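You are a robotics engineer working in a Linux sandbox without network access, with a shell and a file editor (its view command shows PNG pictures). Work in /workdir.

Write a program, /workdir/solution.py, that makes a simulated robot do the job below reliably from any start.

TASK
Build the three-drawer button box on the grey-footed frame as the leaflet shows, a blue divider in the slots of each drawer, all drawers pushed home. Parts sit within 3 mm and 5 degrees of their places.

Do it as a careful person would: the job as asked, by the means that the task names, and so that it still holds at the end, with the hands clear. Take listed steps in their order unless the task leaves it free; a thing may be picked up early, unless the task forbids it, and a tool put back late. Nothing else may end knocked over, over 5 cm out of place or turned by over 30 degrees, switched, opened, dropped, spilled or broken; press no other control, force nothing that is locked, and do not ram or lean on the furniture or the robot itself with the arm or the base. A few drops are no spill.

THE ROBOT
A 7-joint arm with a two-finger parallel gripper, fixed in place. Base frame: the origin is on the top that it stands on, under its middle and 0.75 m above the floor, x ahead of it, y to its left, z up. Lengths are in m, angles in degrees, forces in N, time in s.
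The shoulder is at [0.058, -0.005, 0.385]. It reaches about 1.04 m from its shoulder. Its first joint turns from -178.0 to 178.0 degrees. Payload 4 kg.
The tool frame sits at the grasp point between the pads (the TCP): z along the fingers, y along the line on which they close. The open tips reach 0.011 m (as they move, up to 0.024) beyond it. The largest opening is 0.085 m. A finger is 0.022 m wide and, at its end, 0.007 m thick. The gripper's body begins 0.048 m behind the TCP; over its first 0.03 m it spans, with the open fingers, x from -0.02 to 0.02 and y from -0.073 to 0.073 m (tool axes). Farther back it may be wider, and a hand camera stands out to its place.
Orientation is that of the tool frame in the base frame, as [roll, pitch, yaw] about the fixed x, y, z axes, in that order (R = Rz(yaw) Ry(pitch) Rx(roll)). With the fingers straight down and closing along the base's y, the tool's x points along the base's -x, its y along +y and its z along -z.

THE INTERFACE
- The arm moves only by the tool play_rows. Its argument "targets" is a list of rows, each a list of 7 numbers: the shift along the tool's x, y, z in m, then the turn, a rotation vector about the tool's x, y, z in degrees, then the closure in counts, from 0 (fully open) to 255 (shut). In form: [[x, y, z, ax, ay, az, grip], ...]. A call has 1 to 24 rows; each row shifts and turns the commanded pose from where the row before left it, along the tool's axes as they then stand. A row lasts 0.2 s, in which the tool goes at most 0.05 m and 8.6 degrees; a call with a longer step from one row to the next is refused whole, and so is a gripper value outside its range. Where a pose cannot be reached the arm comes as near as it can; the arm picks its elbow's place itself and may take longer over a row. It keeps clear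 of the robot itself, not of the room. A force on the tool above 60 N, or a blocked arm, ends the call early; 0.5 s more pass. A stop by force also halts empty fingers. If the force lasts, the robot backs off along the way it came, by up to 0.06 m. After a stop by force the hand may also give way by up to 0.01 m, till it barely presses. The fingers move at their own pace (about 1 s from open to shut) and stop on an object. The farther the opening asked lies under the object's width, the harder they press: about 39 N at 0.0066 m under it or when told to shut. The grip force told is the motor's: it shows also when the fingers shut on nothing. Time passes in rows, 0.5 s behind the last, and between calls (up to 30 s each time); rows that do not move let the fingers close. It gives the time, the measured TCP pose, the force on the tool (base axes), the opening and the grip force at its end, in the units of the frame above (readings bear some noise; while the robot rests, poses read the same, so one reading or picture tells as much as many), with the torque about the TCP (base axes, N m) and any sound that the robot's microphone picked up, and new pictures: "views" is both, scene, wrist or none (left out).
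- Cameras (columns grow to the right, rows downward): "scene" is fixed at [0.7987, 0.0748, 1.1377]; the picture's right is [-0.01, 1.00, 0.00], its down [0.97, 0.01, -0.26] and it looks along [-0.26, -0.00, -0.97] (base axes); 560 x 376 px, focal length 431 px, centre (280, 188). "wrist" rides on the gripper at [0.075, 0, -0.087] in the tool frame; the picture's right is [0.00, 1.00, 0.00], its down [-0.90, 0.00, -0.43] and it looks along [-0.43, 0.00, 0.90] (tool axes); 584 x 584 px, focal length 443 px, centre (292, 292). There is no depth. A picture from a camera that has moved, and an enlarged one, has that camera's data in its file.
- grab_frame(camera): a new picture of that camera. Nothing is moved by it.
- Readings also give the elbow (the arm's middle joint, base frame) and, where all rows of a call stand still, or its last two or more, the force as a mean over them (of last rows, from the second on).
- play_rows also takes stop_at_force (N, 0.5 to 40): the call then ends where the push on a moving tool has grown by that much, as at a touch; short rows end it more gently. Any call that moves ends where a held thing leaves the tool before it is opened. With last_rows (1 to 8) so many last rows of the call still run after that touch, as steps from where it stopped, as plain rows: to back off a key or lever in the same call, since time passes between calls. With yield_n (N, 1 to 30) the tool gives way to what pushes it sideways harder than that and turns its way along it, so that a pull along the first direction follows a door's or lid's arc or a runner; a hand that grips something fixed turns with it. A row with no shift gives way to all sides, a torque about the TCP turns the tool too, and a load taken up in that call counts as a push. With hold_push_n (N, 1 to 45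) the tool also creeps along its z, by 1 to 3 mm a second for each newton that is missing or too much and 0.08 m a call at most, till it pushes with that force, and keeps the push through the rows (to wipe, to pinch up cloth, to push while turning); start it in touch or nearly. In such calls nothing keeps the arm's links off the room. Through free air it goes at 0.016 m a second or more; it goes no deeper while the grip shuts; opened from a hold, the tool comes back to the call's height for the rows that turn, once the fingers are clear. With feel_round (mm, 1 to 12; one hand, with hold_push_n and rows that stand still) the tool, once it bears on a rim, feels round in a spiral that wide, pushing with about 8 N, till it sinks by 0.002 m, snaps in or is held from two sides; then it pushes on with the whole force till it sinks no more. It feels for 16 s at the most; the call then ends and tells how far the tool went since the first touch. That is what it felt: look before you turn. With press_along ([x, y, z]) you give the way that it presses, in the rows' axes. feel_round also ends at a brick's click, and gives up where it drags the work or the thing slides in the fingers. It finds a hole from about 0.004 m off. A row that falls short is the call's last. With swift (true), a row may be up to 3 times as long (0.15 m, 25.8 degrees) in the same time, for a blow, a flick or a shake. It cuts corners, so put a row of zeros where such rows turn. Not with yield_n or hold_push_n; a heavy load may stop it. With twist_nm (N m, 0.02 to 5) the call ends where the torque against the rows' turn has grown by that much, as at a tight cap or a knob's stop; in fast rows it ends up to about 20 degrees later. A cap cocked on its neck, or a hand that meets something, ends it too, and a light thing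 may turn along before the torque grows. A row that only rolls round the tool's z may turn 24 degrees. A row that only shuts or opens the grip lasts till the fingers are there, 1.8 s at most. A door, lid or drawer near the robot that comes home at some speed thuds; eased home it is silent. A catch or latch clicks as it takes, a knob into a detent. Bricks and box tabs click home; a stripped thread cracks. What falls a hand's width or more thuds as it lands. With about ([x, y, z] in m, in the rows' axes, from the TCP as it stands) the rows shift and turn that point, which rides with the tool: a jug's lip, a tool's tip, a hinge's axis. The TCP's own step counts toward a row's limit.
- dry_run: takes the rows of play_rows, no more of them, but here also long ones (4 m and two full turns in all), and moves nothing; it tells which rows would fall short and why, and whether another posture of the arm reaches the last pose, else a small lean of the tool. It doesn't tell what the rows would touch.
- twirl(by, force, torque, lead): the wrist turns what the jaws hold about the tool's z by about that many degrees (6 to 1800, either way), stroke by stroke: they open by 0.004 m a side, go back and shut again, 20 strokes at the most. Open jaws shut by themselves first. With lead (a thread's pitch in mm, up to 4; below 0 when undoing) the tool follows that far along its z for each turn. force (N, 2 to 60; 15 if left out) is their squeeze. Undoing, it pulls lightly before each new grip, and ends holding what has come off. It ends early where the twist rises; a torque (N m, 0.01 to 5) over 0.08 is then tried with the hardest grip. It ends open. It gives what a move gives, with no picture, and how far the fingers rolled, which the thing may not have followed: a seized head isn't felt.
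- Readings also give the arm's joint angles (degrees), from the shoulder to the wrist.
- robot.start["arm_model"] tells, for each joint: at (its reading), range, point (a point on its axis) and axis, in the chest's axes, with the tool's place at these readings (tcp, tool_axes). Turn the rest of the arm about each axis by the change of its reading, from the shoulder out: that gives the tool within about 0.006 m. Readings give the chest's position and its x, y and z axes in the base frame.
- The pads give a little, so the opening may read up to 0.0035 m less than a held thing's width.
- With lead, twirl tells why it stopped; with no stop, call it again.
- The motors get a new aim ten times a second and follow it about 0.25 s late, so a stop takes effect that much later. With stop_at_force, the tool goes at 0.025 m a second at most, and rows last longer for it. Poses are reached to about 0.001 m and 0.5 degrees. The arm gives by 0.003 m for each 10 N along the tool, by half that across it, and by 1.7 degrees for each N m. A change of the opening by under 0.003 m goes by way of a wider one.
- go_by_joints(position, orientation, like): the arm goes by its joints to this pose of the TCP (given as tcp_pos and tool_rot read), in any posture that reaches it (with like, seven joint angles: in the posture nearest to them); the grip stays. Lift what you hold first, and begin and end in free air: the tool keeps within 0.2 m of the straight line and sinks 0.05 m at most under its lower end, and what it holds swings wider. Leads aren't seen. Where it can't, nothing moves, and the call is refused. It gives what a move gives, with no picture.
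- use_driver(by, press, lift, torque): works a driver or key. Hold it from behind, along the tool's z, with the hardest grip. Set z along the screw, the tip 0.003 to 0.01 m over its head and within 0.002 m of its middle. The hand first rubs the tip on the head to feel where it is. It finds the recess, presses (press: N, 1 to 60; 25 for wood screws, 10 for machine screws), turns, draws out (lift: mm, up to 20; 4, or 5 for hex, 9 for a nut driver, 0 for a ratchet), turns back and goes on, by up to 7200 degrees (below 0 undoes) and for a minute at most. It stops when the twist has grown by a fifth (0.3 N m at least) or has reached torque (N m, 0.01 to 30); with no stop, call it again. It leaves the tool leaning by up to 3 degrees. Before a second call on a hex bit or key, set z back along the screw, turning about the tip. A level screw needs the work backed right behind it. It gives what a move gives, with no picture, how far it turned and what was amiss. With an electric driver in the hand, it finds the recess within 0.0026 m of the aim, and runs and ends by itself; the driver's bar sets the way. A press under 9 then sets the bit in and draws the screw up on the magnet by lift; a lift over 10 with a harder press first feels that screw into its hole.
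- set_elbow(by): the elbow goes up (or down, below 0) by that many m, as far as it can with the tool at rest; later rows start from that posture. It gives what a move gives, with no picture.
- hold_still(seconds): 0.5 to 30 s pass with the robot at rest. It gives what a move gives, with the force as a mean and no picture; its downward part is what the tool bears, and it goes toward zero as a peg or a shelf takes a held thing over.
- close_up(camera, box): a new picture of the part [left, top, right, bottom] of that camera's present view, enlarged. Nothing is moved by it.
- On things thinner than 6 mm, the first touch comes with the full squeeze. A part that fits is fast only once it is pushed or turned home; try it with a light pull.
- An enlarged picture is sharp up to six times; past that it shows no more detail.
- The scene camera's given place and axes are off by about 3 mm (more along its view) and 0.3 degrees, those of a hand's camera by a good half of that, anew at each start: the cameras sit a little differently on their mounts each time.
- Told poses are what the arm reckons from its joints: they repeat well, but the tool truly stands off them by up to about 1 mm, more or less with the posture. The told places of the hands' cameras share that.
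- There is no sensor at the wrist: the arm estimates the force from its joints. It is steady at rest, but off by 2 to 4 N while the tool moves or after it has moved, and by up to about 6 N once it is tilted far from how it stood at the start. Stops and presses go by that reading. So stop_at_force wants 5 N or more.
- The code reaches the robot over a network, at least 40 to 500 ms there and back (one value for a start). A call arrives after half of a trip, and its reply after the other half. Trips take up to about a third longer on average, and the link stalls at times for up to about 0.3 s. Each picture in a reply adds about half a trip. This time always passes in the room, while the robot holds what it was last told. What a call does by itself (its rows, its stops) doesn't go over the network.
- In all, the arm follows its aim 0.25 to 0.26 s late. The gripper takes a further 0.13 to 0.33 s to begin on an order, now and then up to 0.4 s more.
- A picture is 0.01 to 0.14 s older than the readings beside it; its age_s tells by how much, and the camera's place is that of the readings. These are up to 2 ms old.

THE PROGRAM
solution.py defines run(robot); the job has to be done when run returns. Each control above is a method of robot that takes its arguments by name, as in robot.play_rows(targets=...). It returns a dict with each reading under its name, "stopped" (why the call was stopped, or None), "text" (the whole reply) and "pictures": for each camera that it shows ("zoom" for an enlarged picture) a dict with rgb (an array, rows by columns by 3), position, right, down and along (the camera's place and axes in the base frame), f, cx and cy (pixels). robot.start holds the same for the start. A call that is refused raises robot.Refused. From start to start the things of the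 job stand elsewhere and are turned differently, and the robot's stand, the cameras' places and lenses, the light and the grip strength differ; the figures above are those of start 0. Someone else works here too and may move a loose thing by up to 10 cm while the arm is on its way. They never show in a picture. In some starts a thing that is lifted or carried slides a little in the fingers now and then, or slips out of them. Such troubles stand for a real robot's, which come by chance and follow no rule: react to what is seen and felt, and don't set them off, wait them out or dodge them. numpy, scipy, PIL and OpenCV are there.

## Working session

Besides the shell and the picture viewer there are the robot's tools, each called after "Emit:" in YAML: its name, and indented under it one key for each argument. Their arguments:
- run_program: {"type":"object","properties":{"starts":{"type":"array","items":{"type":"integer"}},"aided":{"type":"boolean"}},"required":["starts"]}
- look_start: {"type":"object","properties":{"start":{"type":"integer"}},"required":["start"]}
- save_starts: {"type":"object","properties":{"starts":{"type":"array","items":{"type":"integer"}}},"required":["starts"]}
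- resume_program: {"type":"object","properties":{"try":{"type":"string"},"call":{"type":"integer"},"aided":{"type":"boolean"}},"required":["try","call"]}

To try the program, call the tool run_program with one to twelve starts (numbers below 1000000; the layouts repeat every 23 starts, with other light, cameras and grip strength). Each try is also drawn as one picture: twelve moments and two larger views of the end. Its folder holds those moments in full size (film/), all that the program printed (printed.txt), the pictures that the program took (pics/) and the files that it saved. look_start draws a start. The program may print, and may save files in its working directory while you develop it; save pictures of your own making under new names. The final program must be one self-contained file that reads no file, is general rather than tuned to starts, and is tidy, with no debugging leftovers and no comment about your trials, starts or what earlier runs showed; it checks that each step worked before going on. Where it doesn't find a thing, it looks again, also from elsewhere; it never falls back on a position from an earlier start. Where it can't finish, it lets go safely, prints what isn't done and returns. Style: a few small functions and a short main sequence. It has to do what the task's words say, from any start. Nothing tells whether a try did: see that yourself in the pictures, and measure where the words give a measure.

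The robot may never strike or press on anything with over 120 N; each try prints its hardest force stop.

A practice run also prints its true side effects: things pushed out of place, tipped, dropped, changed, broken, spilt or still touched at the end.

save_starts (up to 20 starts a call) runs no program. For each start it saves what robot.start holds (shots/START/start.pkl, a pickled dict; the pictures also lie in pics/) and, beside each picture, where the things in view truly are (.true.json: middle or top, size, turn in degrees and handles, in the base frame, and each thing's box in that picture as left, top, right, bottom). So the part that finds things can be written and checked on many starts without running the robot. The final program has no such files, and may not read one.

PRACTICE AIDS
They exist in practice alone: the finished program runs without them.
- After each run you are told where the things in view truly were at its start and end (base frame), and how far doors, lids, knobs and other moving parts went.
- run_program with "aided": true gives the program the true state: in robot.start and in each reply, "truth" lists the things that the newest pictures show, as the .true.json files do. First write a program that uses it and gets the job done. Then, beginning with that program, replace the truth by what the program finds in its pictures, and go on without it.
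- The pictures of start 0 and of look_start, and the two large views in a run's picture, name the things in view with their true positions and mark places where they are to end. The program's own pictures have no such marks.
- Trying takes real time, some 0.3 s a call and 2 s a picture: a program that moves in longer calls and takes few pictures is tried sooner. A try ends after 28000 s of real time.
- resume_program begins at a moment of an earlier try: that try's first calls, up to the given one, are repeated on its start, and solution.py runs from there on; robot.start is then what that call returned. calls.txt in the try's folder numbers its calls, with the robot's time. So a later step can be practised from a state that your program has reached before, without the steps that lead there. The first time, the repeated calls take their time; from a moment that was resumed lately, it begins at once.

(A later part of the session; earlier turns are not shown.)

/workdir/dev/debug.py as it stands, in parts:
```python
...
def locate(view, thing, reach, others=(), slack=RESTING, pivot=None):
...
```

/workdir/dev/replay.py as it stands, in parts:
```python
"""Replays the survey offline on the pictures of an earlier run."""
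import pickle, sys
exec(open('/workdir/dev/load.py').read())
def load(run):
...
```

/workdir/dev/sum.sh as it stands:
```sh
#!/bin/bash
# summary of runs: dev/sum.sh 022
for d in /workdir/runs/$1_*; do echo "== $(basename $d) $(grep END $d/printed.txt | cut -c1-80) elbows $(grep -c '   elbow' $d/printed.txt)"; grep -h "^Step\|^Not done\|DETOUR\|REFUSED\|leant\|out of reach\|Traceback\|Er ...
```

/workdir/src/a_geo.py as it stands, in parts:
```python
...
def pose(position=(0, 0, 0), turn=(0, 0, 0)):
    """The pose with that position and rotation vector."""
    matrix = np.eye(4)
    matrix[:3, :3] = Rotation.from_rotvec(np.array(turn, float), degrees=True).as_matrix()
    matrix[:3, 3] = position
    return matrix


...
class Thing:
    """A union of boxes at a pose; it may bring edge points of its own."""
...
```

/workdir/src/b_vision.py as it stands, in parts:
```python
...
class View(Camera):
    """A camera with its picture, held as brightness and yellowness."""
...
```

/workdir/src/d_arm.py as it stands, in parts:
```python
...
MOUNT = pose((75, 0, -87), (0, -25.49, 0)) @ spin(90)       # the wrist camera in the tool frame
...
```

Emit:
run_program:
  starts: [17,18,20,21,22,19]

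```text
start 17: the program ran to its end; ended at 440 s after 254 calls; force stops 0; side effects: none; picture: runs/024_start17/film.png
truly, at the start (base frame, m): grey-footed drawer frame middle [0.521, 0.209, 0.033], turned -179.0 degrees; white drawer frame middle [0.785, 0.395, 0.029], turned 88.0 degrees; white drawer frame middle [0.527, 0.373, 0.029], turned 86.0 degrees; white top tray middle [0.92, 0.179, 0.013], turned -9.0 degrees; frosted drawer middle [0.35, 0.142, 0.022], turned -98.0 degrees; blue divider middle [0.245, 0.202, 0.025], turned 180.0 degrees; frosted drawer middle [0.34, 0.379, 0.022], turned -154.0 degrees; blue divider middle [0.205, 0.202, 0.025], turned 180.0 degrees; frosted drawer middle [0.114, 0.368, 0.022], turned 83.0 degrees; blue divider middle [0.165, 0.202, 0.025], turned 180.0 degrees; leaflet middle [0.397, -0.084, 0.133], turned -171.0 degrees
truly, at the end (base frame, m): grey-footed drawer frame middle [0.521, 0.207, 0.033], turned -179.0 degrees; white drawer frame middle [0.521, 0.208, 0.137], turned -179.0 degrees; white drawer frame middle [0.521, 0.209, 0.087], turned -179.0 degrees; white top tray middle [0.522, 0.208, 0.171], turned 1.0 degrees; frosted drawer middle [0.521, 0.219, 0.084], turned -179.0 degrees; blue divider middle [0.522, 0.209, 0.084], turned -179.0 degrees; frosted drawer middle [0.521, 0.219, 0.034], turned -179.0 degrees; blue divider middle [0.522, 0.209, 0.034], turned -179.0 degrees; frosted drawer middle [0.522, 0.218, 0.134], turned -179.0 degrees; blue divider middle [0.523, 0.209, 0.134], turned 1.0 degrees; leaflet middle [0.397, -0.084, 0.133], turned -171.0 degrees
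102.6 -68.6  64.9 -29.2] ideal [ -5.5  49.6   0.  101.7   0.   35.2 -83.2]
[ 394.6 c227]    v54 sight divider share 1.00 n 64 d [ 0.6 -1.2 -0.7] [0.0, 0.01, -0.39] [521.9 210.7 113.5] yaw -178.74 tilt 0.01,0.03
[ 394.6 c227]    v54 refresh drawer share 0.91 n 143 d [-0.3  0.7  0.3] [-0.07, -0.02, 0.28] [522.5 209.6 111.6] yaw -178.67 tilt 0.08,-0.07
[ 394.6 c227]    check error divider 0.4 [-0.   0.3 -0.2] [ 0.  -0.  -0.1]
[ 394.6 c227] attempt 8 tray
[ 394.6 c227] fetch tray [922.4 179.8  -2.6] yaw 171.39 tilt -0.19,0.19 at [27.  58.5 34.3] down [ 0.5 -0.1 -0.9] roll 0 w 3 cost 5.9 joints [ 15.   46.8  17.5  91.5 -67.6  66.  -48.3]
[ 402.8 c231]    v55 sight tray share 0.59 n 356 d [ 0.9  2.2 -1.1] [-0.07, 0.32, 0.01] [921.1 177.8  -3.7] yaw 171.41 tilt -0.51,0.12
[ 402.8 c231]    v55 fallen tray share 0.93 surplus 165 blue 0.00 mid [920.  179.1  13.1] low 0.1 up [-0.0, 0.0, 1.0]
[ 402.8 c231]    fetch error tray 4.0 [2.2 1.  2.8] [-0.2 -0.2 -0.1]
[ 407.4 c233]    ease 35 left [ 0.6 -0.5  0.5] [ 0.1 -0.1  0. ] F [1.0, 1.8, -1.0]
[ 409.6 c235]    v56 fetch tray share 0.95 n 163 d [-0.  -0.1  0. ] [-0.63, -0.0, -0.3] [920.1 179.2  -0.5] yaw 171.19 tilt -0.00,0.78
[ 409.6 c235]    v56 fetch tray share 0.96 n 163 d [-0.  -0.  -0.3] [0.06, -0.18, 0.08] [919.9 179.2  -0.3] yaw 171.15 tilt 0.18,0.68
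[ 411.0 c236] insert tray pull 0 misses 0 w 2.8 joints [ 21.2  79.2  29.1  41.7 -24.   35.  -14.2]
[ 418.9 c238]    elbow [68.3, 24.7, 37.7, 131.0, 23.1, 4.0, -58.5]
[ 420.8 c240]    v57 in_hand tray share 0.96 n 162 d [-0.   0.1  0. ] [0.14, -0.0, -0.06]  
[ 420.8 c240]    v57 sight frame share 0.99 n 166 d [-0.4  0.5  0.3] [-0.04, 0.23, 0.19] [521.6 208.5 107.9] yaw -178.75 tilt -0.18,0.04
[ 424.6 c243]    v58 in_hand tray share 0.96 n 163 d [-0. -0.  0.] [-0.16, -0.0, -0.01]  
[ 430.2 c247]    ease 14 left [-0.3  0.3 -1.4] [ 0.   0.2 -0.2] F [-0.1, -0.5, 3.8]
[ 431.0 c248]    v59 in_hand tray share 0.97 n 163 d [-0.  0. -0.] [-0.1, -0.0, -0.11]  
[ 431.0 c248]    insert error tray 0.9 [-0.4  0.5  0.3] [ 0.1 -0.2 -0.2]
[ 431.0 c248] let_go [521.9 208.1 158.2] yaw -178.90 tilt -0.02,0.09 joints [ 49.9  31.1  30.9 131.3  26.3  -7.8 -52.7] ideal [ 27.7  29.2   0.  129.8   0.   -6.8 -26.6]
[ 436.9 c252]    v60 sight tray share 0.90 n 263 d [ 0.  -0.5 -0.4] [0.07, 0.08, -0.0] [521.9 208.7 157.8] yaw -178.90 tilt -0.11,0.16
[ 436.9 c252]    check error tray 0.6 [-0.4 -0.1 -0.1] [ 0.   0.  -0.1]
[ 436.9 c252] recover put_back True w 18.0
[ 439.5 c254] END real 512 done 9

start 18: the program ran to its end; ended at 627 s after 357 calls; force stops 0; side effects: none; picture: runs/024_start18/film.png
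truly, at the start (base frame, m): grey-footed drawer frame middle [0.256, 0.328, 0.033], turned 167.0 degrees; white drawer frame middle [0.203, 0.108, 0.029], turned -111.0 degrees; white drawer frame middle [0.435, 0.209, 0.029], turned 106.0 degrees; white top tray middle [0.42, -0.14, 0.013], turned 89.0 degrees; frosted drawer middle [0.242, 0.501, 0.022], turned -18.0 degrees; blue divider middle [0.252, 0.605, 0.025], turned 90.0 degrees; frosted drawer middle [0.428, 0.475, 0.022], turned -12.0 degrees; blue divider middle [0.252, 0.645, 0.025], turned 90.0 degrees; frosted drawer middle [0.415, 0.669, 0.022], turned 108.0 degrees; blue divider middle [0.252, 0.685, 0.025], turned 90.0 degrees
truly, at the end (base frame, m): grey-footed drawer frame middle [0.256, 0.327, 0.033], turned 167.0 degrees; white drawer frame middle [0.256, 0.329, 0.137], turned 168.0 degrees; white drawer frame middle [0.256, 0.329, 0.087], turned 168.0 degrees; white top tray middle [0.256, 0.329, 0.171], turned -12.0 degrees; frosted drawer middle [0.258, 0.339, 0.034], turned 167.0 degrees; frosted drawer middle [0.259, 0.338, 0.084], turned 167.0 degrees; frosted drawer middle [0.258, 0.338, 0.134], turned 168.0 degrees; leaflet middle [0.011, 0.484, 0.133], turned 96.0 degrees
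2] set_down w 2.9
[ 578.3 c326]    ease 240 left [-2.8 -0.2 -2.7] [ 0.2  0.2 -0.1] F [-0.5, -1.5, -2.1]
[ 578.3 c326] let_go [ 418.8 -140.2   -0.6] yaw -90.61 tilt 0.10,-0.05 joints [ -8.7  53.5  14.7 108.  -33.3  22.4 -41.9] ideal [-17.9  53.    0.  107.5   0.   19.2 -72.9]
[ 579.9 c327] attempt 8 tray
[ 579.9 c327] fetch tray [ 418.8 -140.2   -0.6] yaw -90.61 tilt 0.10,-0.05 at [  0.  -58.5  32. ] down [-0. -0. -1.] roll 0 w 3 cost 1.7 joints [ -8.8  53.5  14.7 108.  -33.3  22.4 -41.9]
[ 584.1 c330]    v71 sight tray share 0.93 n 308 d [-0.5  2.9 -0. ] [-0.07, -0.22, -0.16] [ 421.6 -139.7   -0.7] yaw -90.77 tilt 0.32,-0.12
[ 584.1 c330]    fetch error tray 3.2 [-0.5  2.9 -0. ] [-0.1 -0.2 -0.2]
[ 588.4 c332]    ease 36 left [-0.4  0.5  1.1] [ 0.2 -0.1 -0.4] F [-0.1, -0.6, -0.1]
[ 590.5 c334]    v72 fetch tray share 0.89 n 113 d [-0.   0.1  0. ] [0.53, -0.0, 0.06] [ 422.2 -140.1   -0.2] yaw -91.26 tilt 0.32,0.33
[ 590.5 c334]    v72 fetch tray share 0.93 n 114 d [-0.1 -0.   0.5] [0.05, -0.21, 0.07] [ 422.2 -140.    -0.6] yaw -91.34 tilt 0.11,0.38
[ 592.0 c335] insert tray pull 0 misses 1 w 2.9 joints [-19.9  46.7   5.8 128.4 -34.9   6.4 -32.6]
[ 606.0 c340]    elbow [53.3, 24.3, -5.3, 115.1, 2.2, 40.3, 100.6]
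[ 609.0 c343]    v73 in_hand tray share 0.89 n 113 d [-0.  -0.  -0.3] [-0.23, 0.33, -0.12] SLID 
[ 609.0 c343]    v73 sight frame share 0.91 n 139 d [0.  0.5 0. ] [0.04, 0.12, -0.07] [255.3 327.1 107.1] yaw 167.65 tilt 0.15,0.01
[ 612.8 c346]    v74 in_hand tray share 0.91 n 113 d [-0. -0. -0.] [-0.03, 0.0, -0.01]  
[ 612.8 c346]    v74 refresh frame share 0.92 n 76 d [-0.3 -0.2  0.1] [0.01, -0.03, 0.15] [255.7 327.3 107.2] yaw 167.80 tilt 0.18,0.02
[ 618.3 c350]    ease 14 left [ 0.5 -0.3 -0.8] [ 0.2 -0.2  0.3] F [0.0, -0.3, 2.6]
[ 619.1 c351]    v75 in_hand tray share 0.89 n 113 d [-0.   0.3 -0. ] [0.71, 0.0, 0.01]  
[ 619.1 c351]    insert error tray 1.1 [ 0.3 -0.2  0.3] [ 0.5 -0.2  0.3]
[ 619.1 c351] let_go [255.6 327.5 157.5] yaw 168.09 tilt 0.34,0.53 joints [ 57.1  33.5  -5.9 106.1   4.4  40.2 102.8] ideal [ 61.5  33.8   0.  105.2   0.   40.6 106.6]
[ 624.2 c355]    v76 sight tray share 0.82 n 312 d [ 0.4 -0.  -0.3] [-0.09, 0.09, -0.13] [255.2 327.6 157.2] yaw 167.96 tilt 0.25,0.44
[ 624.2 c355]    v76 fallen tray share 0.83 surplus 114 blue 0.00 mid [255.3 327.6 170.2] low 157.2 up [0.0, 0.0, 1.0]
[ 624.2 c355]    check error tray 0.9 [ 0.6 -0.2 -0. ] [-0.  -0.   0.2]
[ 624.2 c355] recover put_back True w 18.0
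[ 627.1 c357] END real 695 done 9

start 20: the program ran to its end; ended at 293 s after 181 calls; force stops 0; side effects: none; picture: runs/024_start20/film.png
truly, at the start (base frame, m): grey-footed drawer frame middle [0.242, 0.375, 0.033], turned -10.0 degrees; white drawer frame middle [0.223, 0.144, 0.029], turned 95.0 degrees; white drawer frame middle [0.443, 0.133, 0.029], turned 69.0 degrees; white top tray middle [0.341, -0.069, 0.013], turned 139.0 degrees; frosted drawer middle [0.446, 0.319, 0.022], turned 158.0 degrees; blue divider middle [0.252, 0.605, 0.025], turned 90.0 degrees; frosted drawer middle [0.442, 0.481, 0.022], turned 96.0 degrees; blue divider middle [0.252, 0.645, 0.025], turned 90.0 degrees; frosted drawer middle [0.418, 0.716, 0.022], turned -56.0 degrees; blue divider middle [0.252, 0.685, 0.025], turned 90.0 degrees
truly, at the end (base frame, m): grey-footed drawer frame middle [0.242, 0.375, 0.033], turned -10.0 degrees; white drawer frame middle [0.223, 0.144, 0.029], turned 95.0 degrees; white drawer frame middle [0.443, 0.133, 0.029], turned 69.0 degrees; white top tray middle [0.341, -0.069, 0.013], turned 139.0 degrees; frosted drawer middle [0.446, 0.319, 0.022], turned 158.0 degrees; blue divider middle [0.252, 0.605, 0.025], turned 90.0 degrees; frosted drawer middle [0.442, 0.481, 0.022], turned 96.0 degrees; blue divider middle [0.252, 0.645, 0.025], turned 90.0 degrees; frosted drawer middle [0.418, 0.716, 0.022], turned -56.0 degrees; blue divider middle [0.252, 0.685, 0.025], turned 90.0 degrees
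00,0.00
[ 258.9 c161]    v94 identify frame share 0.00 surplus -inf blue 0.00 n 0 [604. 252.   0.] yaw 0.00 tilt 0.00,0.00
[ 258.9 c162]    v95 identify frame share 0.00 surplus -inf blue 0.00 n 0 [604. 404.   0.] yaw 0.00 tilt 0.00,0.00
[ 258.9 c162]    v95 identify frame share 0.00 surplus -inf blue 0.00 n 0 [604. 404.   0.] yaw 0.00 tilt 0.00,0.00
[ 262.9 c164]    v97 identify drawer share 0.97 surplus 124 blue 0.00 n 243 [431.7 481.    0.7] yaw 96.03 tilt -0.17,0.31
[ 262.9 c164] fetch drawer [431.7 481.    0. ] yaw 96.03 tilt 0.00,0.00 at [-37.  -56.5  44. ] down [ 0.  0. -1.] roll 0 w 3 cost 2.1 joints [ 60.5  50.6  18.6  60.3 -15.   71.3  52.5]
[ 270.8 c167]    v98 sight drawer share 0.00 n 0 d [0. 0. 0.] [0.0, 0.0, -0.0] [431.7 481.    0. ] yaw 96.03 tilt 0.00,0.00
[ 270.8 c167]    v98 fallen drawer share 0.00 surplus -inf blue 0.00 mid [440.7 481.9  21.5] low 0.0 up [0.0, 0.0, 1.0]
Step 1: the drawer is not where it was
[ 270.8 c167] recover put_back False w 85.1
[ 272.4 c168] attempt 0 drawer
[ 272.4 c168] survey {'drawer': 1}
[ 277.3 c172]    v100 identify frame share 0.00 surplus -inf blue 0.00 n 0 [436. 484.   0.] yaw 0.00 tilt 0.00,0.00
[ 277.3 c172]    v100 identify frame share 0.00 surplus -inf blue 0.00 n 0 [436. 484.   0.] yaw 0.00 tilt 0.00,0.00
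[ 277.3 c173]    v101 identify frame share 0.00 surplus -inf blue 0.00 n 0 [604. 252.   0.] yaw 0.00 tilt 0.00,0.00
[ 277.3 c173]    v101 identify frame share 0.00 surplus -inf blue 0.00 n 0 [604. 252.   0.] yaw 0.00 tilt 0.00,0.00
[ 277.3 c174]    v102 identify frame share 0.00 surplus -inf blue 0.00 n 0 [604. 404.   0.] yaw 0.00 tilt 0.00,0.00
[ 277.3 c174]    v102 identify frame share 0.00 surplus -inf blue 0.00 n 0 [604. 404.   0.] yaw 0.00 tilt 0.00,0.00
[ 281.3 c176]    v104 identify drawer share 0.97 surplus 122 blue 0.00 n 237 [431.7 481.    0.6] yaw 96.02 tilt -0.17,0.31
[ 281.3 c176] fetch drawer [431.7 481.    0. ] yaw 96.02 tilt 0.00,0.00 at [-37.  -56.5  44. ] down [ 0.  0. -1.] roll 0 w 3 cost 2.1 joints [ 60.3  50.6  18.4  60.1 -14.9  71.5  52.5]
[ 289.1 c179]    v105 sight drawer share 0.00 n 0 d [0. 0. 0.] [0.0, 0.0, 0.0] [431.7 481.    0. ] yaw 96.02 tilt 0.00,0.00
[ 289.1 c179]    v105 fallen drawer share 0.00 surplus -inf blue 0.00 mid [440.6 481.9  21.5] low -0.0 up [-0.0, 0.0, 1.0]
Step 1: the drawer is not where it was
Not done: drawer, divider, frame, drawer, divider, frame, drawer, divider, tray
[ 289.1 c179] recover put_back True w 85.1
[ 292.4 c181] END real 330 done 0

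start 21: the program ran to its end; ended at 504 s after 282 calls; force stops 0; side effects: none; picture: runs/024_start21/film.png
truly, at the start (base frame, m): grey-footed drawer frame middle [0.577, 0.236, 0.033], turned 172.0 degrees; white drawer frame middle [0.748, 0.24, 0.029], turned 93.0 degrees; white drawer frame middle [0.564, 0.399, 0.029], turned 169.0 degrees; white top tray middle [0.973, 0.209, 0.013], turned 43.0 degrees; frosted drawer middle [0.342, 0.156, 0.022], turned 100.0 degrees; blue divider middle [0.245, 0.202, 0.025], turned -180.0 degrees; frosted drawer middle [0.384, 0.367, 0.022], turned -103.0 degrees; blue divider middle [0.205, 0.202, 0.025], turned -180.0 degrees; frosted drawer middle [0.186, 0.375, 0.022], turned 135.0 degrees; blue divider middle [0.165, 0.202, 0.025], turned -180.0 degrees; leaflet middle [0.459, -0.078, 0.133], turned 172.0 degrees
truly, at the end (base frame, m): grey-footed drawer frame middle [0.577, 0.236, 0.033], turned 173.0 degrees; white drawer frame middle [0.577, 0.237, 0.137], turned 173.0 degrees; white drawer frame middle [0.577, 0.238, 0.087], turned 173.0 degrees; white top tray middle [0.577, 0.238, 0.171], turned -7.0 degrees; frosted drawer middle [0.579, 0.248, 0.134], turned 173.0 degrees; blue divider middle [0.577, 0.238, 0.084], turned 173.0 degrees; frosted drawer middle [0.578, 0.248, 0.034], turned 173.0 degrees; blue divider middle [0.576, 0.239, 0.034], turned 173.0 degrees; frosted drawer middle [0.578, 0.248, 0.084], turned 173.0 degrees; blue divider middle [0.578, 0.238, 0.134], turned 173.0 degrees; leaflet middle [0.459, -0.078, 0.133], turned 172.0 degrees
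c248]    insert error divider 1.2 [-0.7  0.6  0.6] [-0.2  0.5  0.2]
[ 447.8 c248] let_go [577.6 238.7 115.5] yaw 172.87 tilt -0.61,-0.22 joints [  38.3   50.9   24.8   79.1  -22.7   54.5 -105.5] ideal [  25.5   49.9    0.    77.5    0.    52.3 -122.5]
[ 453.9 c252]    v59 sight divider share 0.99 n 119 d [-0.3 -0.4 -1.5] [-0.0, 0.04, 0.05] [578.  239.  114.1] yaw 172.91 tilt -0.65,-0.22
[ 453.9 c252]    v59 refresh drawer share 0.87 n 222 d [-0.7 -0.1 -0. ] [-0.02, -0.03, 0.24] [577.7 239.4 111.9] yaw 172.87 tilt -0.05,-0.08
[ 453.9 c252]    check error divider 1.1 [-0.3  0.3 -0.9] [-0.1  0.6  0. ]
[ 453.9 c252] attempt 8 tray
[ 453.9 c252] fetch tray [967.3 207.7   0. ] yaw 42.59 tilt 0.00,0.00 at [-29.9  58.5  32.7] down [ 0.5  0.5 -0.7] roll 0 w 3 cost 6.8 joints [  30.6   61.2   26.    35.2  -21.9   86.5 -112.9]
[ 465.8 c258]    v60 sight tray share 0.90 n 326 d [ 5.5 -2.2  0.3] [-0.08, 0.08, 0.33] [972.8 209.8   0.3] yaw 42.93 tilt -0.08,-0.08
[ 465.8 c258]    fetch error tray 6.4 [ 5.5 -2.2  0.3] [-0.1  0.1  0.3]
[ 470.4 c260]    ease 36 left [-0.1  0.2  0.5] [0.4 0.2 0.1] F [0.2, -0.8, -0.4]
[ 472.7 c262]    v61 fetch tray share 0.84 n 147 d [-0.  -0.1 -0. ] [0.64, -0.0, 0.37] [972.9 210.    0.2] yaw 43.03 tilt -0.08,0.36
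[ 472.7 c262]    v61 fetch tray share 0.72 n 145 d [-0.3 -0.1 -0.1] [-0.19, 0.1, -0.21] [972.7 209.8   0.4] yaw 43.05 tilt 0.02,0.09
[ 474.3 c263] insert tray pull 0 misses 0 w 2.9 joints [ -0.6  88.1 -33.3  32.6  -0.2  28.1  52.1]
[ 483.6 c268]    v62 in_hand tray share 1.00 n 123 d [ 0.1 -0.   0.5] [-0.19, -0.14, 0.04] SLID 
[ 483.6 c268]    v62 sight frame share 0.84 n 192 d [ 0.   0.1 -0.7] [-0.12, 0.0, 0.19] [577.5 238.1 107.4] yaw 172.87 tilt -0.14,-0.11
[ 488.1 c271]    v63 in_hand tray share 0.87 n 123 d [-0.   0.1  0. ] [0.19, 0.0, -0.0]  
[ 494.0 c275]    ease 14 left [-0.  -0.4 -1.8] [ 0.1  0.1 -0. ] F [-0.4, -1.3, 3.3]
[ 494.9 c276]    v64 in_hand tray share 0.90 n 123 d [-0.  0. -0.] [0.03, -0.0, 0.06]  
[ 494.9 c276]    insert error tray 1.1 [-0.3  0.3  0.8] [-0.   0.1 -0.1]
[ 494.9 c276] let_go [577.  238.3 158.2] yaw -7.27 tilt 0.08,0.11 joints [ 66.7  45.3  25.1 110.4 -96.7 -20.3  42. ] ideal [ 50.1  43.8   0.  108.7   0.   -0.3 -57.5]
[ 500.6 c280]    v65 sight tray share 0.89 n 407 d [ 0.2  0.1 -0.6] [-0.04, 0.18, -0.01] [577.2 238.4 157.6] yaw -7.27 tilt -0.10,0.07
[ 500.6 c280]    check error tray 0.6 [-0.   0.4  0.1] [-0.   0.1 -0.1]
[ 500.6 c280] recover put_back True w 18.0
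[ 503.5 c282] END real 553 done 9

start 22: the program ran to its end; ended at 624 s after 318 calls; force stops 0; side effects: none; picture: runs/024_start22/film.png
truly, at the start (base frame, m): grey-footed drawer frame middle [0.241, 0.261, 0.033], turned -178.0 degrees; white drawer frame middle [0.251, 0.08, 0.029], turned 102.0 degrees; white drawer frame middle [0.431, 0.137, 0.029], turned 175.0 degrees; white top tray middle [0.243, -0.15, 0.013], turned -158.0 degrees; frosted drawer middle [0.339, 0.476, 0.022], turned 68.0 degrees; blue divider middle [0.252, 0.605, 0.025], turned 90.0 degrees; frosted drawer middle [0.419, 0.306, 0.022], turned 80.0 degrees; blue divider middle [0.252, 0.645, 0.025], turned 90.0 degrees; frosted drawer middle [0.443, 0.739, 0.022], turned -49.0 degrees; blue divider middle [0.252, 0.685, 0.025], turned 90.0 degrees
truly, at the end (base frame, m): grey-footed drawer frame middle [0.243, 0.261, 0.033], turned -180.0 degrees; white drawer frame middle [0.244, 0.262, 0.137], turned -180.0 degrees; white drawer frame middle [0.244, 0.262, 0.087], turned -180.0 degrees; white top tray middle [0.244, 0.262, 0.171], turned 0.0 degrees; frosted drawer middle [0.245, 0.272, 0.084], turned -180.0 degrees; blue divider middle [0.244, 0.263, 0.034], turned -179.0 degrees; blue divider middle [0.245, 0.263, 0.084], turned -180.0 degrees; frosted drawer middle [0.244, 0.272, 0.134], turned -180.0 degrees; blue divider middle [0.244, 0.263, 0.134], turned 0.0 degrees; leaflet middle [0.033, 0.576, 0.133], turned 88.0 degrees
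3.5 c291]    v66 sight divider share 0.98 n 128 d [-0.2 -0.4 -0.8] [-0.01, -0.02, 0.12] [242.9 262.2 113.1] yaw 0.10 tilt -0.12,-0.43
[ 573.5 c291]    v66 refresh drawer share 0.86 n 249 d [-0.1  0.1 -0.3] [-0.03, -0.02, -0.15] [243.2 262.5 110.7] yaw 179.95 tilt 0.26,0.30
[ 573.5 c291]    check error divider 0.4 [-0.3 -0.1 -0.1] [0.  0.1 0.1]
[ 573.5 c291] attempt 8 tray
[ 573.5 c291] fetch tray [ 241.  -153.5   -0.1] yaw -158.48 tilt 0.34,0.70 at [-3.6 58.5 34. ] down [-0.2 -0.1 -1. ] roll 0 w 3 cost 2.6 joints [ 35.1  22.   -8.4 111.6   3.5  47.2  44.9]
[ 581.5 c294]    v67 sight tray share 0.86 n 283 d [-2.1 -3.8 -0.1] [-0.49, -0.11, -0.09] [ 241.5 -149.2   -0.3] yaw -158.57 tilt 0.45,0.22
[ 581.5 c294]    fetch error tray 4.5 [-2.1 -3.8 -0.1] [-0.5 -0.1 -0.1]
[ 586.4 c296]    ease 35 left [ 0.3 -0.5  1. ] [-0.2  0.2 -0.1] F [1.0, 0.8, 2.0]
[ 589.0 c298]    v68 fetch tray share 0.76 n 121 d [-0.   0.1 -0. ] [0.07, 0.0, 0.01] [ 241.6 -148.5    0.2] yaw -158.73 tilt 0.35,-0.06
[ 589.0 c298]    v68 fetch tray share 0.93 n 122 d [ 0.3 -0.   0.6] [-0.46, -0.06, 0.06] [ 241.7 -148.7   -0.9] yaw -158.66 tilt 0.41,0.40
[ 590.8 c299] insert tray pull 0 misses 0 w 2.8 joints [-19.9  48.9  15.4 128.9   3.9  12.8  48.6]
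[ 602.2 c304]    v69 in_hand tray share 0.84 n 122 d [-0.  -0.1  0. ] [-0.34, -0.0, -0.04]  
[ 602.2 c304]    v69 sight frame share 0.89 n 207 d [-1.4 -1.5  0.3] [-0.15, 0.27, 0.01] [244.3 262.  107.4] yaw -179.88 tilt -0.05,0.19
[ 607.0 c307]    v70 in_hand tray share 0.89 n 122 d [-0.  0. -0.] [0.07, -0.0, 0.04]  
[ 607.0 c307]    v70 refresh frame share 0.69 n 81 d [ 0.8 -0.9  0.1] [-0.01, -0.04, 0.27] [243.5 262.8 107.4] yaw -179.61 tilt -0.01,0.18
[ 613.6 c311]    ease 14 left [ 0.5 -0.3 -1.3] [-0.1  0.4 -0. ] F [0.1, 0.3, 2.3]
[ 614.6 c312]    v71 in_hand tray share 0.81 n 122 d [-0. -0. -0.] [0.02, -0.0, 0.03]  
[ 614.6 c312]    insert error tray 1.1 [-0.2  0.2  0.4] [-0.1 -0.4 -0.1]
[ 614.6 c312] let_go [244.  262.3 157.8] yaw 0.01 tilt 0.41,-0.31 joints [ 56.2  28.4 -22.6 123.6  47.   36.6  64. ] ideal [ 73.3  26.6   0.  123.4   0.   26.4 106.6]
[ 620.9 c316]    v72 sight tray share 0.78 n 232 d [ 0.4 -0.4 -0.4] [0.26, 0.22, -0.06] [244.4 262.  157.4] yaw -0.05 tilt 0.19,-0.05
[ 620.9 c316]    v72 fallen tray share 0.80 surplus 70 blue 0.00 mid [244.4 262.  170.4] low 157.4 up [0.0, 0.0, 1.0]
[ 620.9 c316]    check error tray 0.6 [ 0.2 -0.2 -0. ] [ 0.1 -0.1 -0.2]
[ 620.9 c316] recover put_back True w 18.1
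[ 624.3 c318] END real 698 done 9

start 19: the program ran to its end; ended at 562 s after 276 calls; force stops 0; side effects: none; picture: runs/024_start19/film.png
truly, at the start (base frame, m): grey-footed drawer frame middle [0.328, 0.04, 0.033], turned -108.0 degrees; white drawer frame middle [0.537, -0.04, 0.029], turned 167.0 degrees; white drawer frame middle [0.387, -0.184, 0.029], turned -141.0 degrees; white top tray middle [0.143, -0.244, 0.013], turned 152.0 degrees; frosted drawer middle [0.564, 0.224, 0.022], turned 46.0 degrees; blue divider middle [0.606, 0.32, 0.025], turned 45.0 degrees; frosted drawer middle [0.691, 0.068, 0.022], turned 118.0 degrees; blue divider middle [0.634, 0.349, 0.025], turned 45.0 degrees; frosted drawer middle [0.811, 0.244, 0.022], turned 125.0 degrees; blue divider middle [0.663, 0.377, 0.025], turned 45.0 degrees; leaflet middle [0.281, 0.377, 0.133], turned 48.0 degrees
truly, at the end (base frame, m): grey-footed drawer frame middle [0.331, 0.039, 0.033], turned -108.0 degrees; white drawer frame middle [0.329, 0.04, 0.087], turned -108.0 degrees; white drawer frame middle [0.33, 0.04, 0.137], turned -108.0 degrees; white top tray middle [0.33, 0.04, 0.171], turned -108.0 degrees; frosted drawer middle [0.32, 0.043, 0.034], turned -108.0 degrees; blue divider middle [0.329, 0.041, 0.084], turned -108.0 degrees; blue divider middle [0.329, 0.041, 0.034], turned -108.0 degrees; blue divider middle [0.329, 0.041, 0.134], turned -109.0 degrees; leaflet middle [0.281, 0.377, 0.133], turned 48.0 degrees
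[ 0.1 -0.3 -0.1] F [0.1, 0.0, 0.1]
[ 513.8 c246]    v58 fetch tray share 0.95 n 143 d [-0.  0. -0.] [-1.85, -0.0, -0.03] [ 141.5 -244.5    1.3] yaw 152.12 tilt 2.05,0.19
[ 513.8 c246]    v58 fetch tray share 0.96 n 139 d [-0.2  0.  -0.1] [0.06, 0.06, -0.12] [ 141.5 -244.5    1.4] yaw 152.23 tilt 1.99,0.25
[ 515.6 c247] insert tray pull 0 misses 0 w 4.1 joints [-63.2  46.1   0.3 134.  -50.9  -0.3  -3.5]
[ 523.1 c250]    v59 in_hand tray share 0.94 n 139 d [0.  0.1 0. ] [0.12, -0.0, 0.03]  
[ 523.1 c250]    v59 sight frame share 0.84 n 194 d [-0.1  0.6  0.2] [0.07, -0.06, 0.06] [330.5  39.3 107.7] yaw -108.20 tilt -0.06,0.03
[ 527.4 c253]    v60 in_hand tray share 0.98 n 139 d [-0.  -0.1  0. ] [-0.12, -0.0, -0.02]  
[ 533.7 c257]    ease 14 left [ 0.1 -0.4 -1.2] [ 0.7 -0.1  0. ] F [-2.1, -2.2, 1.7]
[ 534.6 c258]    v61 in_hand tray share 0.85 n 138 d [-0.  -0.4 -0. ] [-0.75, 0.0, -0.0]  
[ 534.6 c258]    insert error tray 3.5 [-0.  -0.1  1.6] [ 0.1 -1.4  0. ]
Step 9: the tray did not go home
[ 534.6 c258] recover put_back False w 4.1
[ 536.6 c259] attempt 8 tray
[ 536.6 c259] insert tray pull 0 misses 1 w 4.1 joints [ 19.5  15.7   3.4 128.8  -3.6  34.1 -31.6]
[ 540.9 c262]    v62 in_hand tray share 0.98 n 139 d [0.  0.4 0. ] [0.8, -0.0, 0.01]  
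[ 540.9 c262]    v62 sight frame share 0.81 n 195 d [-0.3  0.  -0.2] [0.04, -0.06, -0.02] [330.7  39.6 107.5] yaw -108.22 tilt 0.00,0.06
[ 545.4 c265]    v63 in_hand tray share 0.98 n 139 d [ 0. -0.  0.] [-0.01, -0.0, -0.02]  
[ 545.4 c265]    v63 refresh frame share 0.58 n 72 d [-0.1 -0.9  0. ] [0.02, 0.01, -0.03] [329.9  40.  107.5] yaw -108.25 tilt -0.00,0.08
[ 551.8 c269]    STOP stopped in row 7: the force on the tool changed by as much a [-1.2, -0.9, -0.2] [0.3487, 0.0946, 0.1897] [19.6, 21.0, 3.1, 131.2, -4.1, 26.7, -31.4]
[ 551.8 c269]    ease 14 left [ 0.3  0.1 -1.3] [ 0.5 -0.2  0.1] F [-1.2, -0.9, -0.2]
[ 552.7 c270]    v64 in_hand tray share 0.85 n 138 d [-0.  -0.4 -0. ] [-0.67, -0.0, 0.02]  
[ 552.7 c270]    insert error tray 3.2 [ 0.4 -0.1  1.5] [ 0.2 -1.2  0. ]
[ 552.7 c270] let_go [330.4  39.3 159. ] yaw -108.18 tilt 1.22,0.25 joints [ 19.6  21.    3.1 131.2  -4.   26.7 -31.4] ideal [ 18.2  21.4   0.  130.6   0.   26.9 -36.5]
[ 558.8 c274]    v65 sight tray share 0.91 n 297 d [-0.5 -0.1 -1.5] [-0.17, 0.51, -0.02] [330.5  39.8 157.5] yaw -108.20 tilt 0.70,0.08
[ 558.8 c274]    check error tray 0.3 [-0.1 -0.2  0.1] [ 0. -0. -0.]
[ 558.8 c274] recover put_back True w 20.1
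[ 561.8 c276] END real 667 done 9
```

```bash
cd /workdir && dev/sum.sh 024 && head -50 runs/024_start20/printed.txt | cut -c1-200
```

```text
== 024_start17 [ 439.5 c254] END real 512 done 9 elbows 7
== 024_start18 [ 627.1 c357] END real 695 done 9 elbows 13
Step 1: stopped in row 7: the held thing left the tool
Step 1: the drawer has moved in the fingers
Step 7: the drawer has moved in the fingers
Step 9: the tray has moved in the fingers
== 024_start19 [ 561.8 c276] END real 667 done 9 elbows 5
[ 188.5 c95] fetch drawer [805.7 239.8  -1.7] yaw 125.10 tilt -0.04,0.08 at [53.5  3.6 46. ] down [ 0.2  0.1 -1. ] roll 0 w 3 cost 8.4 DETOUR to [515. 108.   0.] yaw 90.00 tilt 0.00,0.00
Step 9: the tray did not go home
== 024_start20 [ 292.4 c181] END real 330 done 0 elbows 0
Step 1: the drawer is not where it was
Step 1: the drawer is not where it was
Step 1: the drawer is not where it was
Step 1: the drawer is not where it was
Step 1: the drawer is not where it was
Step 1: the drawer is not where it was
Step 1: the drawer is not where it was
Step 1: the drawer is not where it was
Step 1: the drawer is not where it was
Step 1: the drawer is not where it was
Step 1: the drawer is not where it was
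Step 1: the drawer is not where it was
Step 1: the drawer is not where it was
Step 1: the drawer is not where it was
Not done: drawer, divider, frame, drawer, divider, frame, drawer, divider, tray
== 024_start21 [ 503.5 c282] END real 553 done 9 elbows 4
Step 8: the divider is not in its place
== 024_start22 [ 624.3 c318] END real 698 done 9 elbows 6
Step 7: the drawer is not in its place
Step 8: the divider lies otherwise than it seemed
Step 8: the divider is not in its place
[   0.0 c0] attempt 0 drawer
[   0.0 c0] survey {'drawer': 3, 'divider': 3, 'frame': 2, 'tray': 1, 0: 1}
[   0.0 c0] park (0, 25)
[  10.9 c3]    v1 find_leaflet leaflet share 0.94 n 235 d [-8.3 -1.3  0.2] [0.57, 0.34, 0.32] [ 68.3 432.1   0.9] yaw 75.11 tilt -0.45,-28.15
[  10.9 c4]    v2 identify tray share 0.96 surplus 203 blue 0.00 n 405 [337.3 -67.3   0.9] yaw -40.81 tilt -0.10,-0.18
[  10.9 c5]    v3 identify 0 share 0.95 surplus 263 blue 0.00 n 539 [238.9 375.1   8.8] yaw -10.39 tilt -0.39,-0.04
[  10.9 c5]    v3 identify 0 share 0.95 surplus 266 blue 0.00 n 539 [238.9 375.1   8.8] yaw -10.39 tilt -0.40,-0.04
[  10.9 c6]    v4 identify frame share 0.91 surplus 178 blue 0.00 n 402 [440.9 134.9   1.8] yaw 68.34 tilt 0.08,0.05
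[  10.9 c6]    v4 identify frame share 0.90 surplus 173 blue 0.00 n 402 [440.9 134.8   1.7] yaw 68.34 tilt 0.03,0.05
[  10.9 c7]    v5 identify drawer share 0.97 surplus 235 blue 0.00 n 469 [425.  723.    1.8] yaw -56.04 tilt -0.42,-0.41
[  10.9 c8]    v6 identify frame share 0.90 surplus 185 blue 0.00 n 444 [219.8 145.9   1. ] yaw 94.73 tilt 0.08,0.26
[  10.9 c8]    v6 identify frame share 0.90 surplus 184 blue 0.00 n 444 [219.8 145.9   1.1] yaw 94.72 tilt 0.09,0.26
[  10.9 c9]    v7 identify drawer share 0.97 surplus 238 blue 0.00 n 480 [440.8 312.2   0.9] yaw 157.96 tilt 0.31,0.17
[  10.9 c10]    v8 identify drawer share 0.98 surplus 240 blue 0.00 n 488 [431.7 481.    2. ] yaw 96.03 tilt -0.22,0.47
[  10.9 c11]    v9 identify divider share 0.89 surplus 95 blue 0.54 n 218 [250.4 647.6   6.2] yaw -90.31 tilt -0.17,-0.01
[  10.9 c11]    v9 identify divider share 0.94 surplus 106 blue 0.47 n 217 [250.  688.    5.9] yaw -90.29 tilt -0.47,-0.05
[  10.9 c11]    v9 identify divider share 0.78 surplus 73 blue 0.73 n 220 [249.6 607.8   6. ] yaw 89.69 tilt 0.48,0.01
[  10.9 c11] fetch drawer [440.8 312.2   0. ] yaw 157.96 tilt 0.00,0.00 at [-37.  -56.5  44. ] down [ 0.  0. -1.] roll 0 w 3 cost 2.1 joints [ 41.5 -11.2  -2.4 113.5  -1.6  52.8   2.4]
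[  38.8 c16]    v10 sight drawer share 0.00 n 0 d [ 0. -0.  0.] [0.0, 0.0, 0.0] [440.8 312.2   0. ] yaw 157.96 tilt 0.00,0.00
[  38.8 c16]    v10 fallen drawer share 0.00 surplus -inf blue 0.00 mid [444.2 320.6  21.5] low -0.0 up [0.0, 0.0, 1.0]
Step 1: the drawer is not where it was
[  38.8 c16] recover put_back False w 85.1
[  40.4 c17] attempt 0 drawer
[  40.4 c17] survey {'drawer': 1}
[  45.2 c21]    v12 identify frame share 0.00 surplus -inf blue 0.00 n 0 [444. 308.   0.] yaw 0.00 tilt 0.00,0.00
[  45.2 c21]    v12 identify frame share 0.00 surplus -inf blue 0.00 n 0 [444. 308.   0.] yaw 0.00 tilt 0.00,0.00
[  45.2 c22]    v13 identify frame share 0.00 surplus -inf blue 0.00 n 0 [588.  92.   0.] yaw 0.00 tilt 0.00,0.00
[  45.2 c22]    v13 identify frame share 0.00 surplus -inf blue 0.00 n 0 [588.  92.   0.] yaw 0.00 tilt 0.00,0.00
[  45.2 c23]    v14 identify frame share 0.00 surplus -inf blue 0.00 n 0 [596. 412.   0.] yaw 0.00 tilt 0.00,0.00
[  45.2 c23]    v14 identify frame share 0.00 surplus -inf blue 0.00 n 0 [596. 412.   0.] yaw 0.00 tilt 0.00,0.00
[  45.2 c24]    v15 identify frame share 0.00 surplus -inf blue 0.00 n 0 [596. 252.   0.] yaw 0.00 tilt 0.00,0.00
[  45.2 c24]    v15 identify frame share 0.00 surplus -inf blue 0.00 n 0 [596. 252.   0.] yaw 0.00 tilt 0.00,0.00
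[  50.0 c26]    v17 identify drawer share 0.98 surplus 165 blue 0.00 n 335 [440.8 312.1   0.4] yaw 157.97 tilt 0.40,0.23
[  50.0 c26] fetch drawer [431.7 481.    0. ] yaw 96.03 tilt 0.00,0.00 at [-37.  -56.5  44. ] down [ 0.  0. -1.] roll 0 w 3 cost 2.1 joints [ 41.1  34.5   0.9  91.2  -0.4  54.2 117.9]
[  60.7 c30]    v18 sight drawer share 0.00 n 0 d [-0.  0.  0.] [0.0, 0.0, -0.0] [431.7 481.    0. ] yaw 96.03 tilt 0.00,0.00
[  60.7 c30]    v18 fallen drawer share 0.00 surplus -inf blue 0.00 mid [440.7 482.   21.5] low -0.0 up [0.0, 0.0, 1.0]
Step 1: the drawer is not where it was
[  60.7 c30] recover put_back False w 85.1
[  62.2 c31] attempt 0 drawer
[  62.2 c31] survey {'drawer': 1}
[  67.3 c35]    v20 identify frame share 0.00 surplus -inf blue 0.00 n 0 [436. 484.   0.] yaw 0.00 tilt 0.00,0.00
[  67.3 c35]    v20 identify frame share 0.00 surplus -inf blue 0.00 n 0 [436. 484.   0.] yaw 0.00 tilt 0.00,0.00
[  67.3 c36]    v21 identify frame share 0.00 surplus -inf blue 0.00 n 0 [604. 252.   0.] yaw 0.00 tilt 0.00,0.00
[  67.3 c36]    v21 identify frame share 0.00 surplus -inf blue 0.00 n 0 [604. 252.   0.] yaw 0.00 tilt 0.00,0.00
[  67.3 c37]    v22 identify frame share 0.00 surplus -inf blue 0.00 n 0 [604. 404.   0.] yaw 0.00 tilt 0.00,0.00
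[  67.3 c37]    v22 identify frame share 0.00 surplus -inf blue 0.00 n 0 [604. 404.   0.] yaw 0.00 tilt 0.00,0.00
[  71.2 c39]    v24 identify drawer share 0.98 surplus 126 blue 0.00 n 239 [431.7 481.    0.6] yaw 96.02 tilt -0.17,0.31
[  71.2 c39] fetch drawer [440.8 312.1   0. ] yaw 157.97 tilt 0.00,0.00 at [-37.  -56.5  44. ] down [ 0.  0. -1.] roll 0 w 3 cost 2.1 joints [ 60.7  50.6  19.   60.3 -15.3  71.4  52.7]
[  81.6 c43]    v25 sight drawer share 0.00 n 0 d [0. 0. 0.] [0.0, 0.0, 0.0] [440.8 312.1   0. ] yaw 157.97 tilt 0.00,0.00
[  81.6 c43]    v25 fallen drawer share 0.00 surplus -inf blue 0.00 mid [444.1 320.4  21.5] low -0.0 up [0.0, -0.0, 1.0]
```

View /workdir/runs/024_start20/film.png

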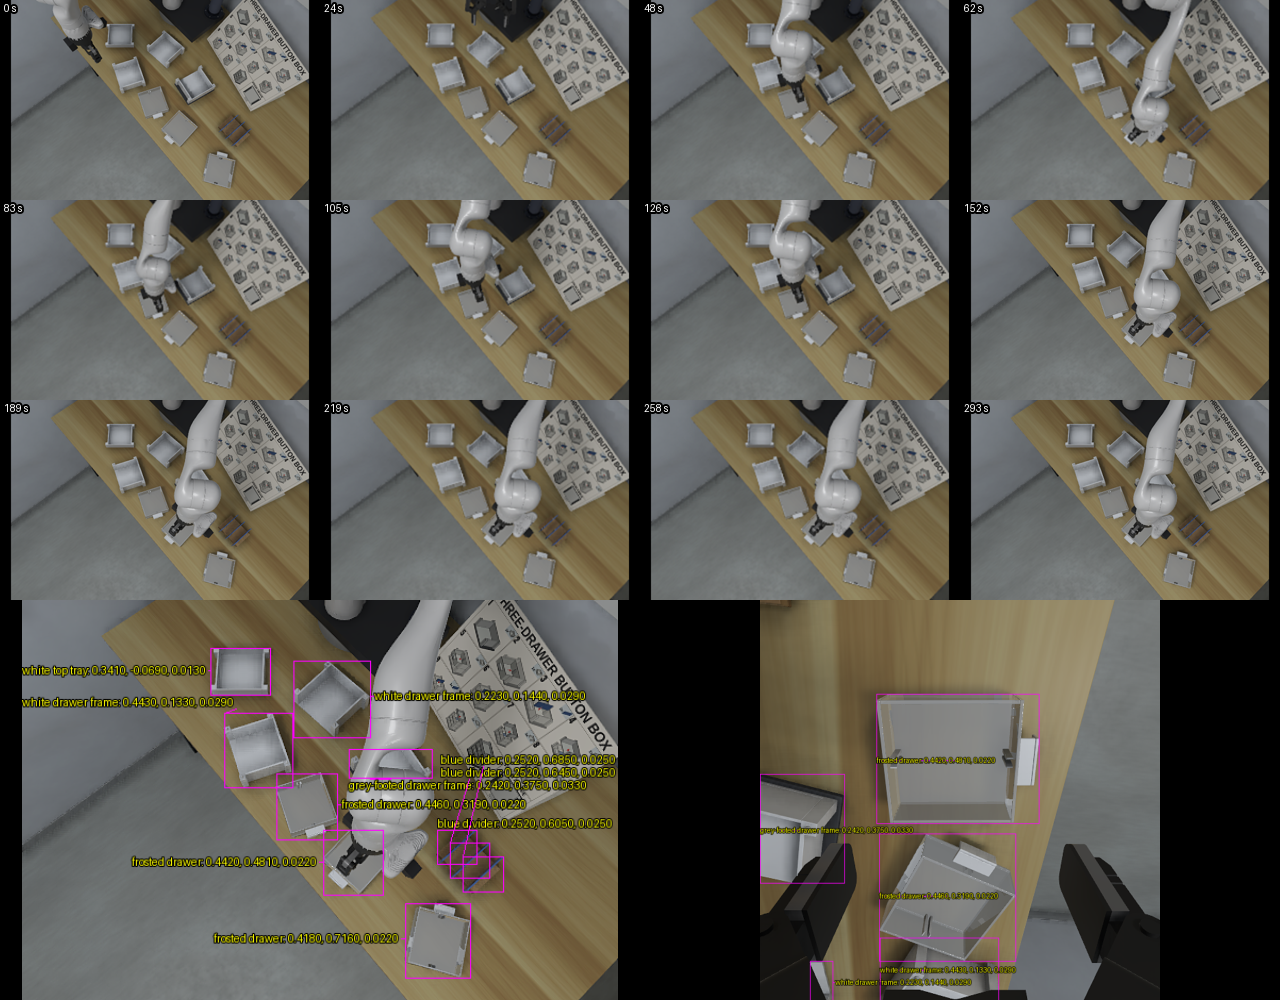

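```bash
cd /workdir && cat dev/load.py dev/replay.py; cat > /tmp/t1.py <<'EOF'
exec(open('/workdir/dev/load.py').read())
import pickle, glob
np.set_printoptions(suppress=True, precision=1, linewidth=200)
for n in range(40):
    st = pickle.load(open(f'/workdir/shots/{n}/start.pkl','rb'))
    lens = st['pictures']['wrist']
    pads = locate(View(lens, MOUNT), Thing('pads', pose()), (7, 7, 9, 0, 0, 0), slack=np.repeat([5, 1e-3], 3))
    m = inv(pads.pose) @ MOUNT
    print(n, pads.pose[:3,3], round(pads.share,2), pads.count, m[:3,3], lens['f'])
EOF
python3 /tmp/t1.py
```

```text
import glob,pickle,json,time,sys
for _f in sorted(glob.glob('/workdir/src/*.py')): exec(compile(open(_f).read(),_f,'exec'))
np.set_printoptions(suppress=True,precision=1,linewidth=200)
KN={'grey-footed drawer frame':'base','white drawer frame':'frame','white top tray':'tray','frosted drawer':'drawer','blue divider':'divider'}
"""Replays the survey offline on the pictures of an earlier run."""
import pickle, sys
exec(open('/workdir/dev/load.py').read())
def load(run):
    start, log = pickle.load(open(f'/workdir/runs/{run}/log.pkl','rb'))
    views=[]; arm=None
    class R: pass
    last=start; rb=R(); rb.start=start; arm=Arm(rb); mount=arm.mount
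    for name,kw,r in log:
        if isinstance(r,dict) and 'tcp_pos' in r: last=r
        if isinstance(r,dict) and r.get('pictures'):
            for k,p in r['pictures'].items():
                r=last
                cam = kw.get('camera',k)
                tool = pose(1000*np.array(r['tcp_pos'])); tool[:3,:3]=Rotation.from_euler('xyz',r['tool_rot'],degrees=True).as_matrix()
                where = tool@mount
                if cam=='scene':
                    where = pose(1000*np.asarray(p['position'])); where[:3,:3]=Rotation.from_matrix(np.array([p['right'],p['down'],p['along']]).T).as_matrix()
                views.append((p,where,tool,1000*r['gripper_width'],cam,arm.levels[cam]))
    return start, log, views
def getview(views,n):
    p,where,tool,w,cam,lv=views[n-1]; v=View(p,where,[hand(tool,w)],lv); v.rgb=p['rgb']; v.tool=tool; v.width=w; return v
def draw(v,things,name,others=()):
    c=cv2.resize(v.rgb[...,::-1],None,fx=1.5,fy=1.5,interpolation=cv2.INTER_CUBIC)
    for t in things:
        px,nm,_=v.sight(t,pose(),others)
        if len(px)==0: continue
        miss,ct=v.nearest_edges(px,nm,2)
        for p,ok in zip(px,(abs(miss)<1)&(ct>0.015)):
            cv2.circle(c,tuple(np.round((p*1.5+.25)*4).astype(int)),4,(0,255,0) if ok else (0,0,255),-1,cv2.LINE_AA,2)
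    cv2.imwrite(name,c)
def ps(T): return f"{T[:3,3]} yaw {heading(T[:3,0]):.2f} tilt {np.degrees(T[2,0]):.2f},{np.degrees(T[2,1]):.2f}"
np.set_printoptions(suppress=True, precision=1, linewidth=200)
def fileview(path):
    j=json.load(open(path+'.json')); rgb=cv2.imread(path+'.png')[...,::-1].copy(); j['rgb']=rgb
    where = pose(1000*np.asarray(j['position'])); where[:3,:3]=Rotation.from_matrix(np.array([j['right'],j['down'],j['along']]).T).as_matrix()
    tool=where@inv(MOUNT); v=View(j,where,[hand(tool,3)]); v.rgb=rgb; v.tool=tool; return v
def plot(series,lo,hi,h=200,sx=2):
    c=np.full((h,len(series[0])*sx,3),255,np.uint8)
    for y in np.arange(np.ceil(lo*5)/5,hi,0.2): cv2.line(c,(0,int((hi-y)/(hi-lo)*h)),(c.shape[1],int((hi-y)/(hi-lo)*h)),(0,0,0) if abs(y)<1e-6 else (225,225,225))
    for x in range(0,len(series[0]),50): cv2.line(c,(x*sx,0),(x*sx,h),(225,225,225))
    for s,col in zip(series,[(255,0,0),(0,0,255),(0,160,0),(0,140,255)]):
        cv2.polylines(c,[np.c_[np.arange(len(s))*sx,(hi-np.array(s))/(hi-lo)*h].astype(np.int32)],False,col)
    return c
0 [-1.2  1.6 -0. ] 0.74 252 [ 76.2  -1.6 -87. ] 442.6
1 [ 0.9 -1.   2.5] 0.74 252 [ 74.1   1.  -89.5] 442.6
2 [-0.8  0.3 -0.4] 0.72 252 [ 75.8  -0.3 -86.6] 442.6
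3 [-0.   0.3  0.9] 0.82 252 [ 75.   -0.3 -87.9] 442.6
4 [ 0.3  0.4 -4.4] 0.67 252 [ 74.7  -0.4 -82.6] 442.6
5 [ 0.5 -1.4 -1.2] 0.72 252 [ 74.5   1.4 -85.8] 442.6
6 [ 0.7  0.3 -0.7] 0.75 252 [ 74.3  -0.3 -86.3] 442.6
7 [-1.7  0.  -0.7] 0.8 252 [ 76.7  -0.  -86.3] 442.6
8 [ 1.3 -0.2 -4.3] 0.75 252 [ 73.7   0.2 -82.7] 442.6
9 [ 0.9  0.5 -0.7] 0.83 252 [ 74.1  -0.5 -86.3] 442.6
10 [-0.1  1.6 -0.3] 0.75 252 [ 75.1  -1.6 -86.7] 442.6
11 [-2.   0.1  2. ] 0.73 252 [ 77.   -0.1 -89. ] 442.6
12 [-0.7 -0.3  1.8] 0.8 252 [ 75.7   0.3 -88.8] 442.6
13 [-0.8 -1.1 -1.6] 0.65 252 [ 75.8   1.1 -85.4] 442.6
14 [ 0.5 -1.2 -0.7] 0.77 252 [ 74.5   1.2 -86.3] 442.6
15 [ 2.9  1.7 -3.5] 0.68 250 [ 72.1  -1.7 -83.5] 442.6
16 [ 2.3  1.7 -1.9] 0.72 252 [ 72.7  -1.7 -85.1] 442.6
17 [-1.  -0.1  0.5] 0.67 252 [ 76.    0.1 -87.5] 442.6
18 [ 2.3  3.1 -2.6] 0.76 246 [ 72.7  -3.1 -84.4] 442.6
19 [-1.9  1.   1.5] 0.77 252 [ 76.9  -1.  -88.5] 442.6
20 [-1.6 -0.9  3.3] 0.79 252 [ 76.6   0.9 -90.3] 442.6
21 [-0.4  1.2 -1.2] 0.69 252 [ 75.4  -1.2 -85.8] 442.6
22 [ 0.4 -0.3  0.1] 0.68 252 [ 74.6   0.3 -87.1] 442.6
23 [-0.3  0.4  0.7] 0.74 252 [ 75.3  -0.4 -87.7] 442.6
24 [0.  0.9 0.2] 0.71 252 [ 75.   -0.9 -87.2] 442.6
25 [-1.4 -0.3  2.7] 0.79 252 [ 76.4   0.3 -89.7] 442.6
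26 [-0.2 -0.6  3. ] 0.69 252 [ 75.2   0.6 -90. ] 442.6
27 [-1.  -0.3  3. ] 0.83 252 [ 76.    0.3 -90. ] 442.6
28 [-1.5  0.1  2.1] 0.75 252 [ 76.5  -0.1 -89.1] 442.6
29 [ 2.2 -0.6  0.5] 0.77 252 [ 72.8   0.6 -87.5] 442.6
30 [-0.2  0.2  3. ] 0.76 252 [ 75.2  -0.2 -90. ] 442.6
31 [ 0.9 -1.5 -0.5] 0.71 252 [ 74.1   1.5 -86.5] 442.6
32 [ 0.4  0.8 -0.4] 0.75 252 [ 74.6  -0.8 -86.6] 442.6
33 [ 0.5 -1.   2.7] 0.78 252 [ 74.5   1.  -89.7] 442.6
34 [0.1 2.4 0.9] 0.71 252 [ 74.9  -2.4 -87.9] 442.6
35 [-0.7 -0.4  0.1] 0.69 252 [ 75.7   0.4 -87.1] 442.6
36 [-1.3 -0.4 -1.3] 0.73 252 [ 76.3   0.4 -85.7] 442.6
37 [-0.7  0.8 -0.8] 0.72 252 [ 75.7  -0.8 -86.2] 442.6
38 [ 0.3 -1.5 -1.3] 0.75 252 [ 74.7   1.5 -85.7] 442.6
39 [ 0.9  0.7 -1.6] 0.8 252 [ 74.1  -0.7 -85.4] 442.6
```

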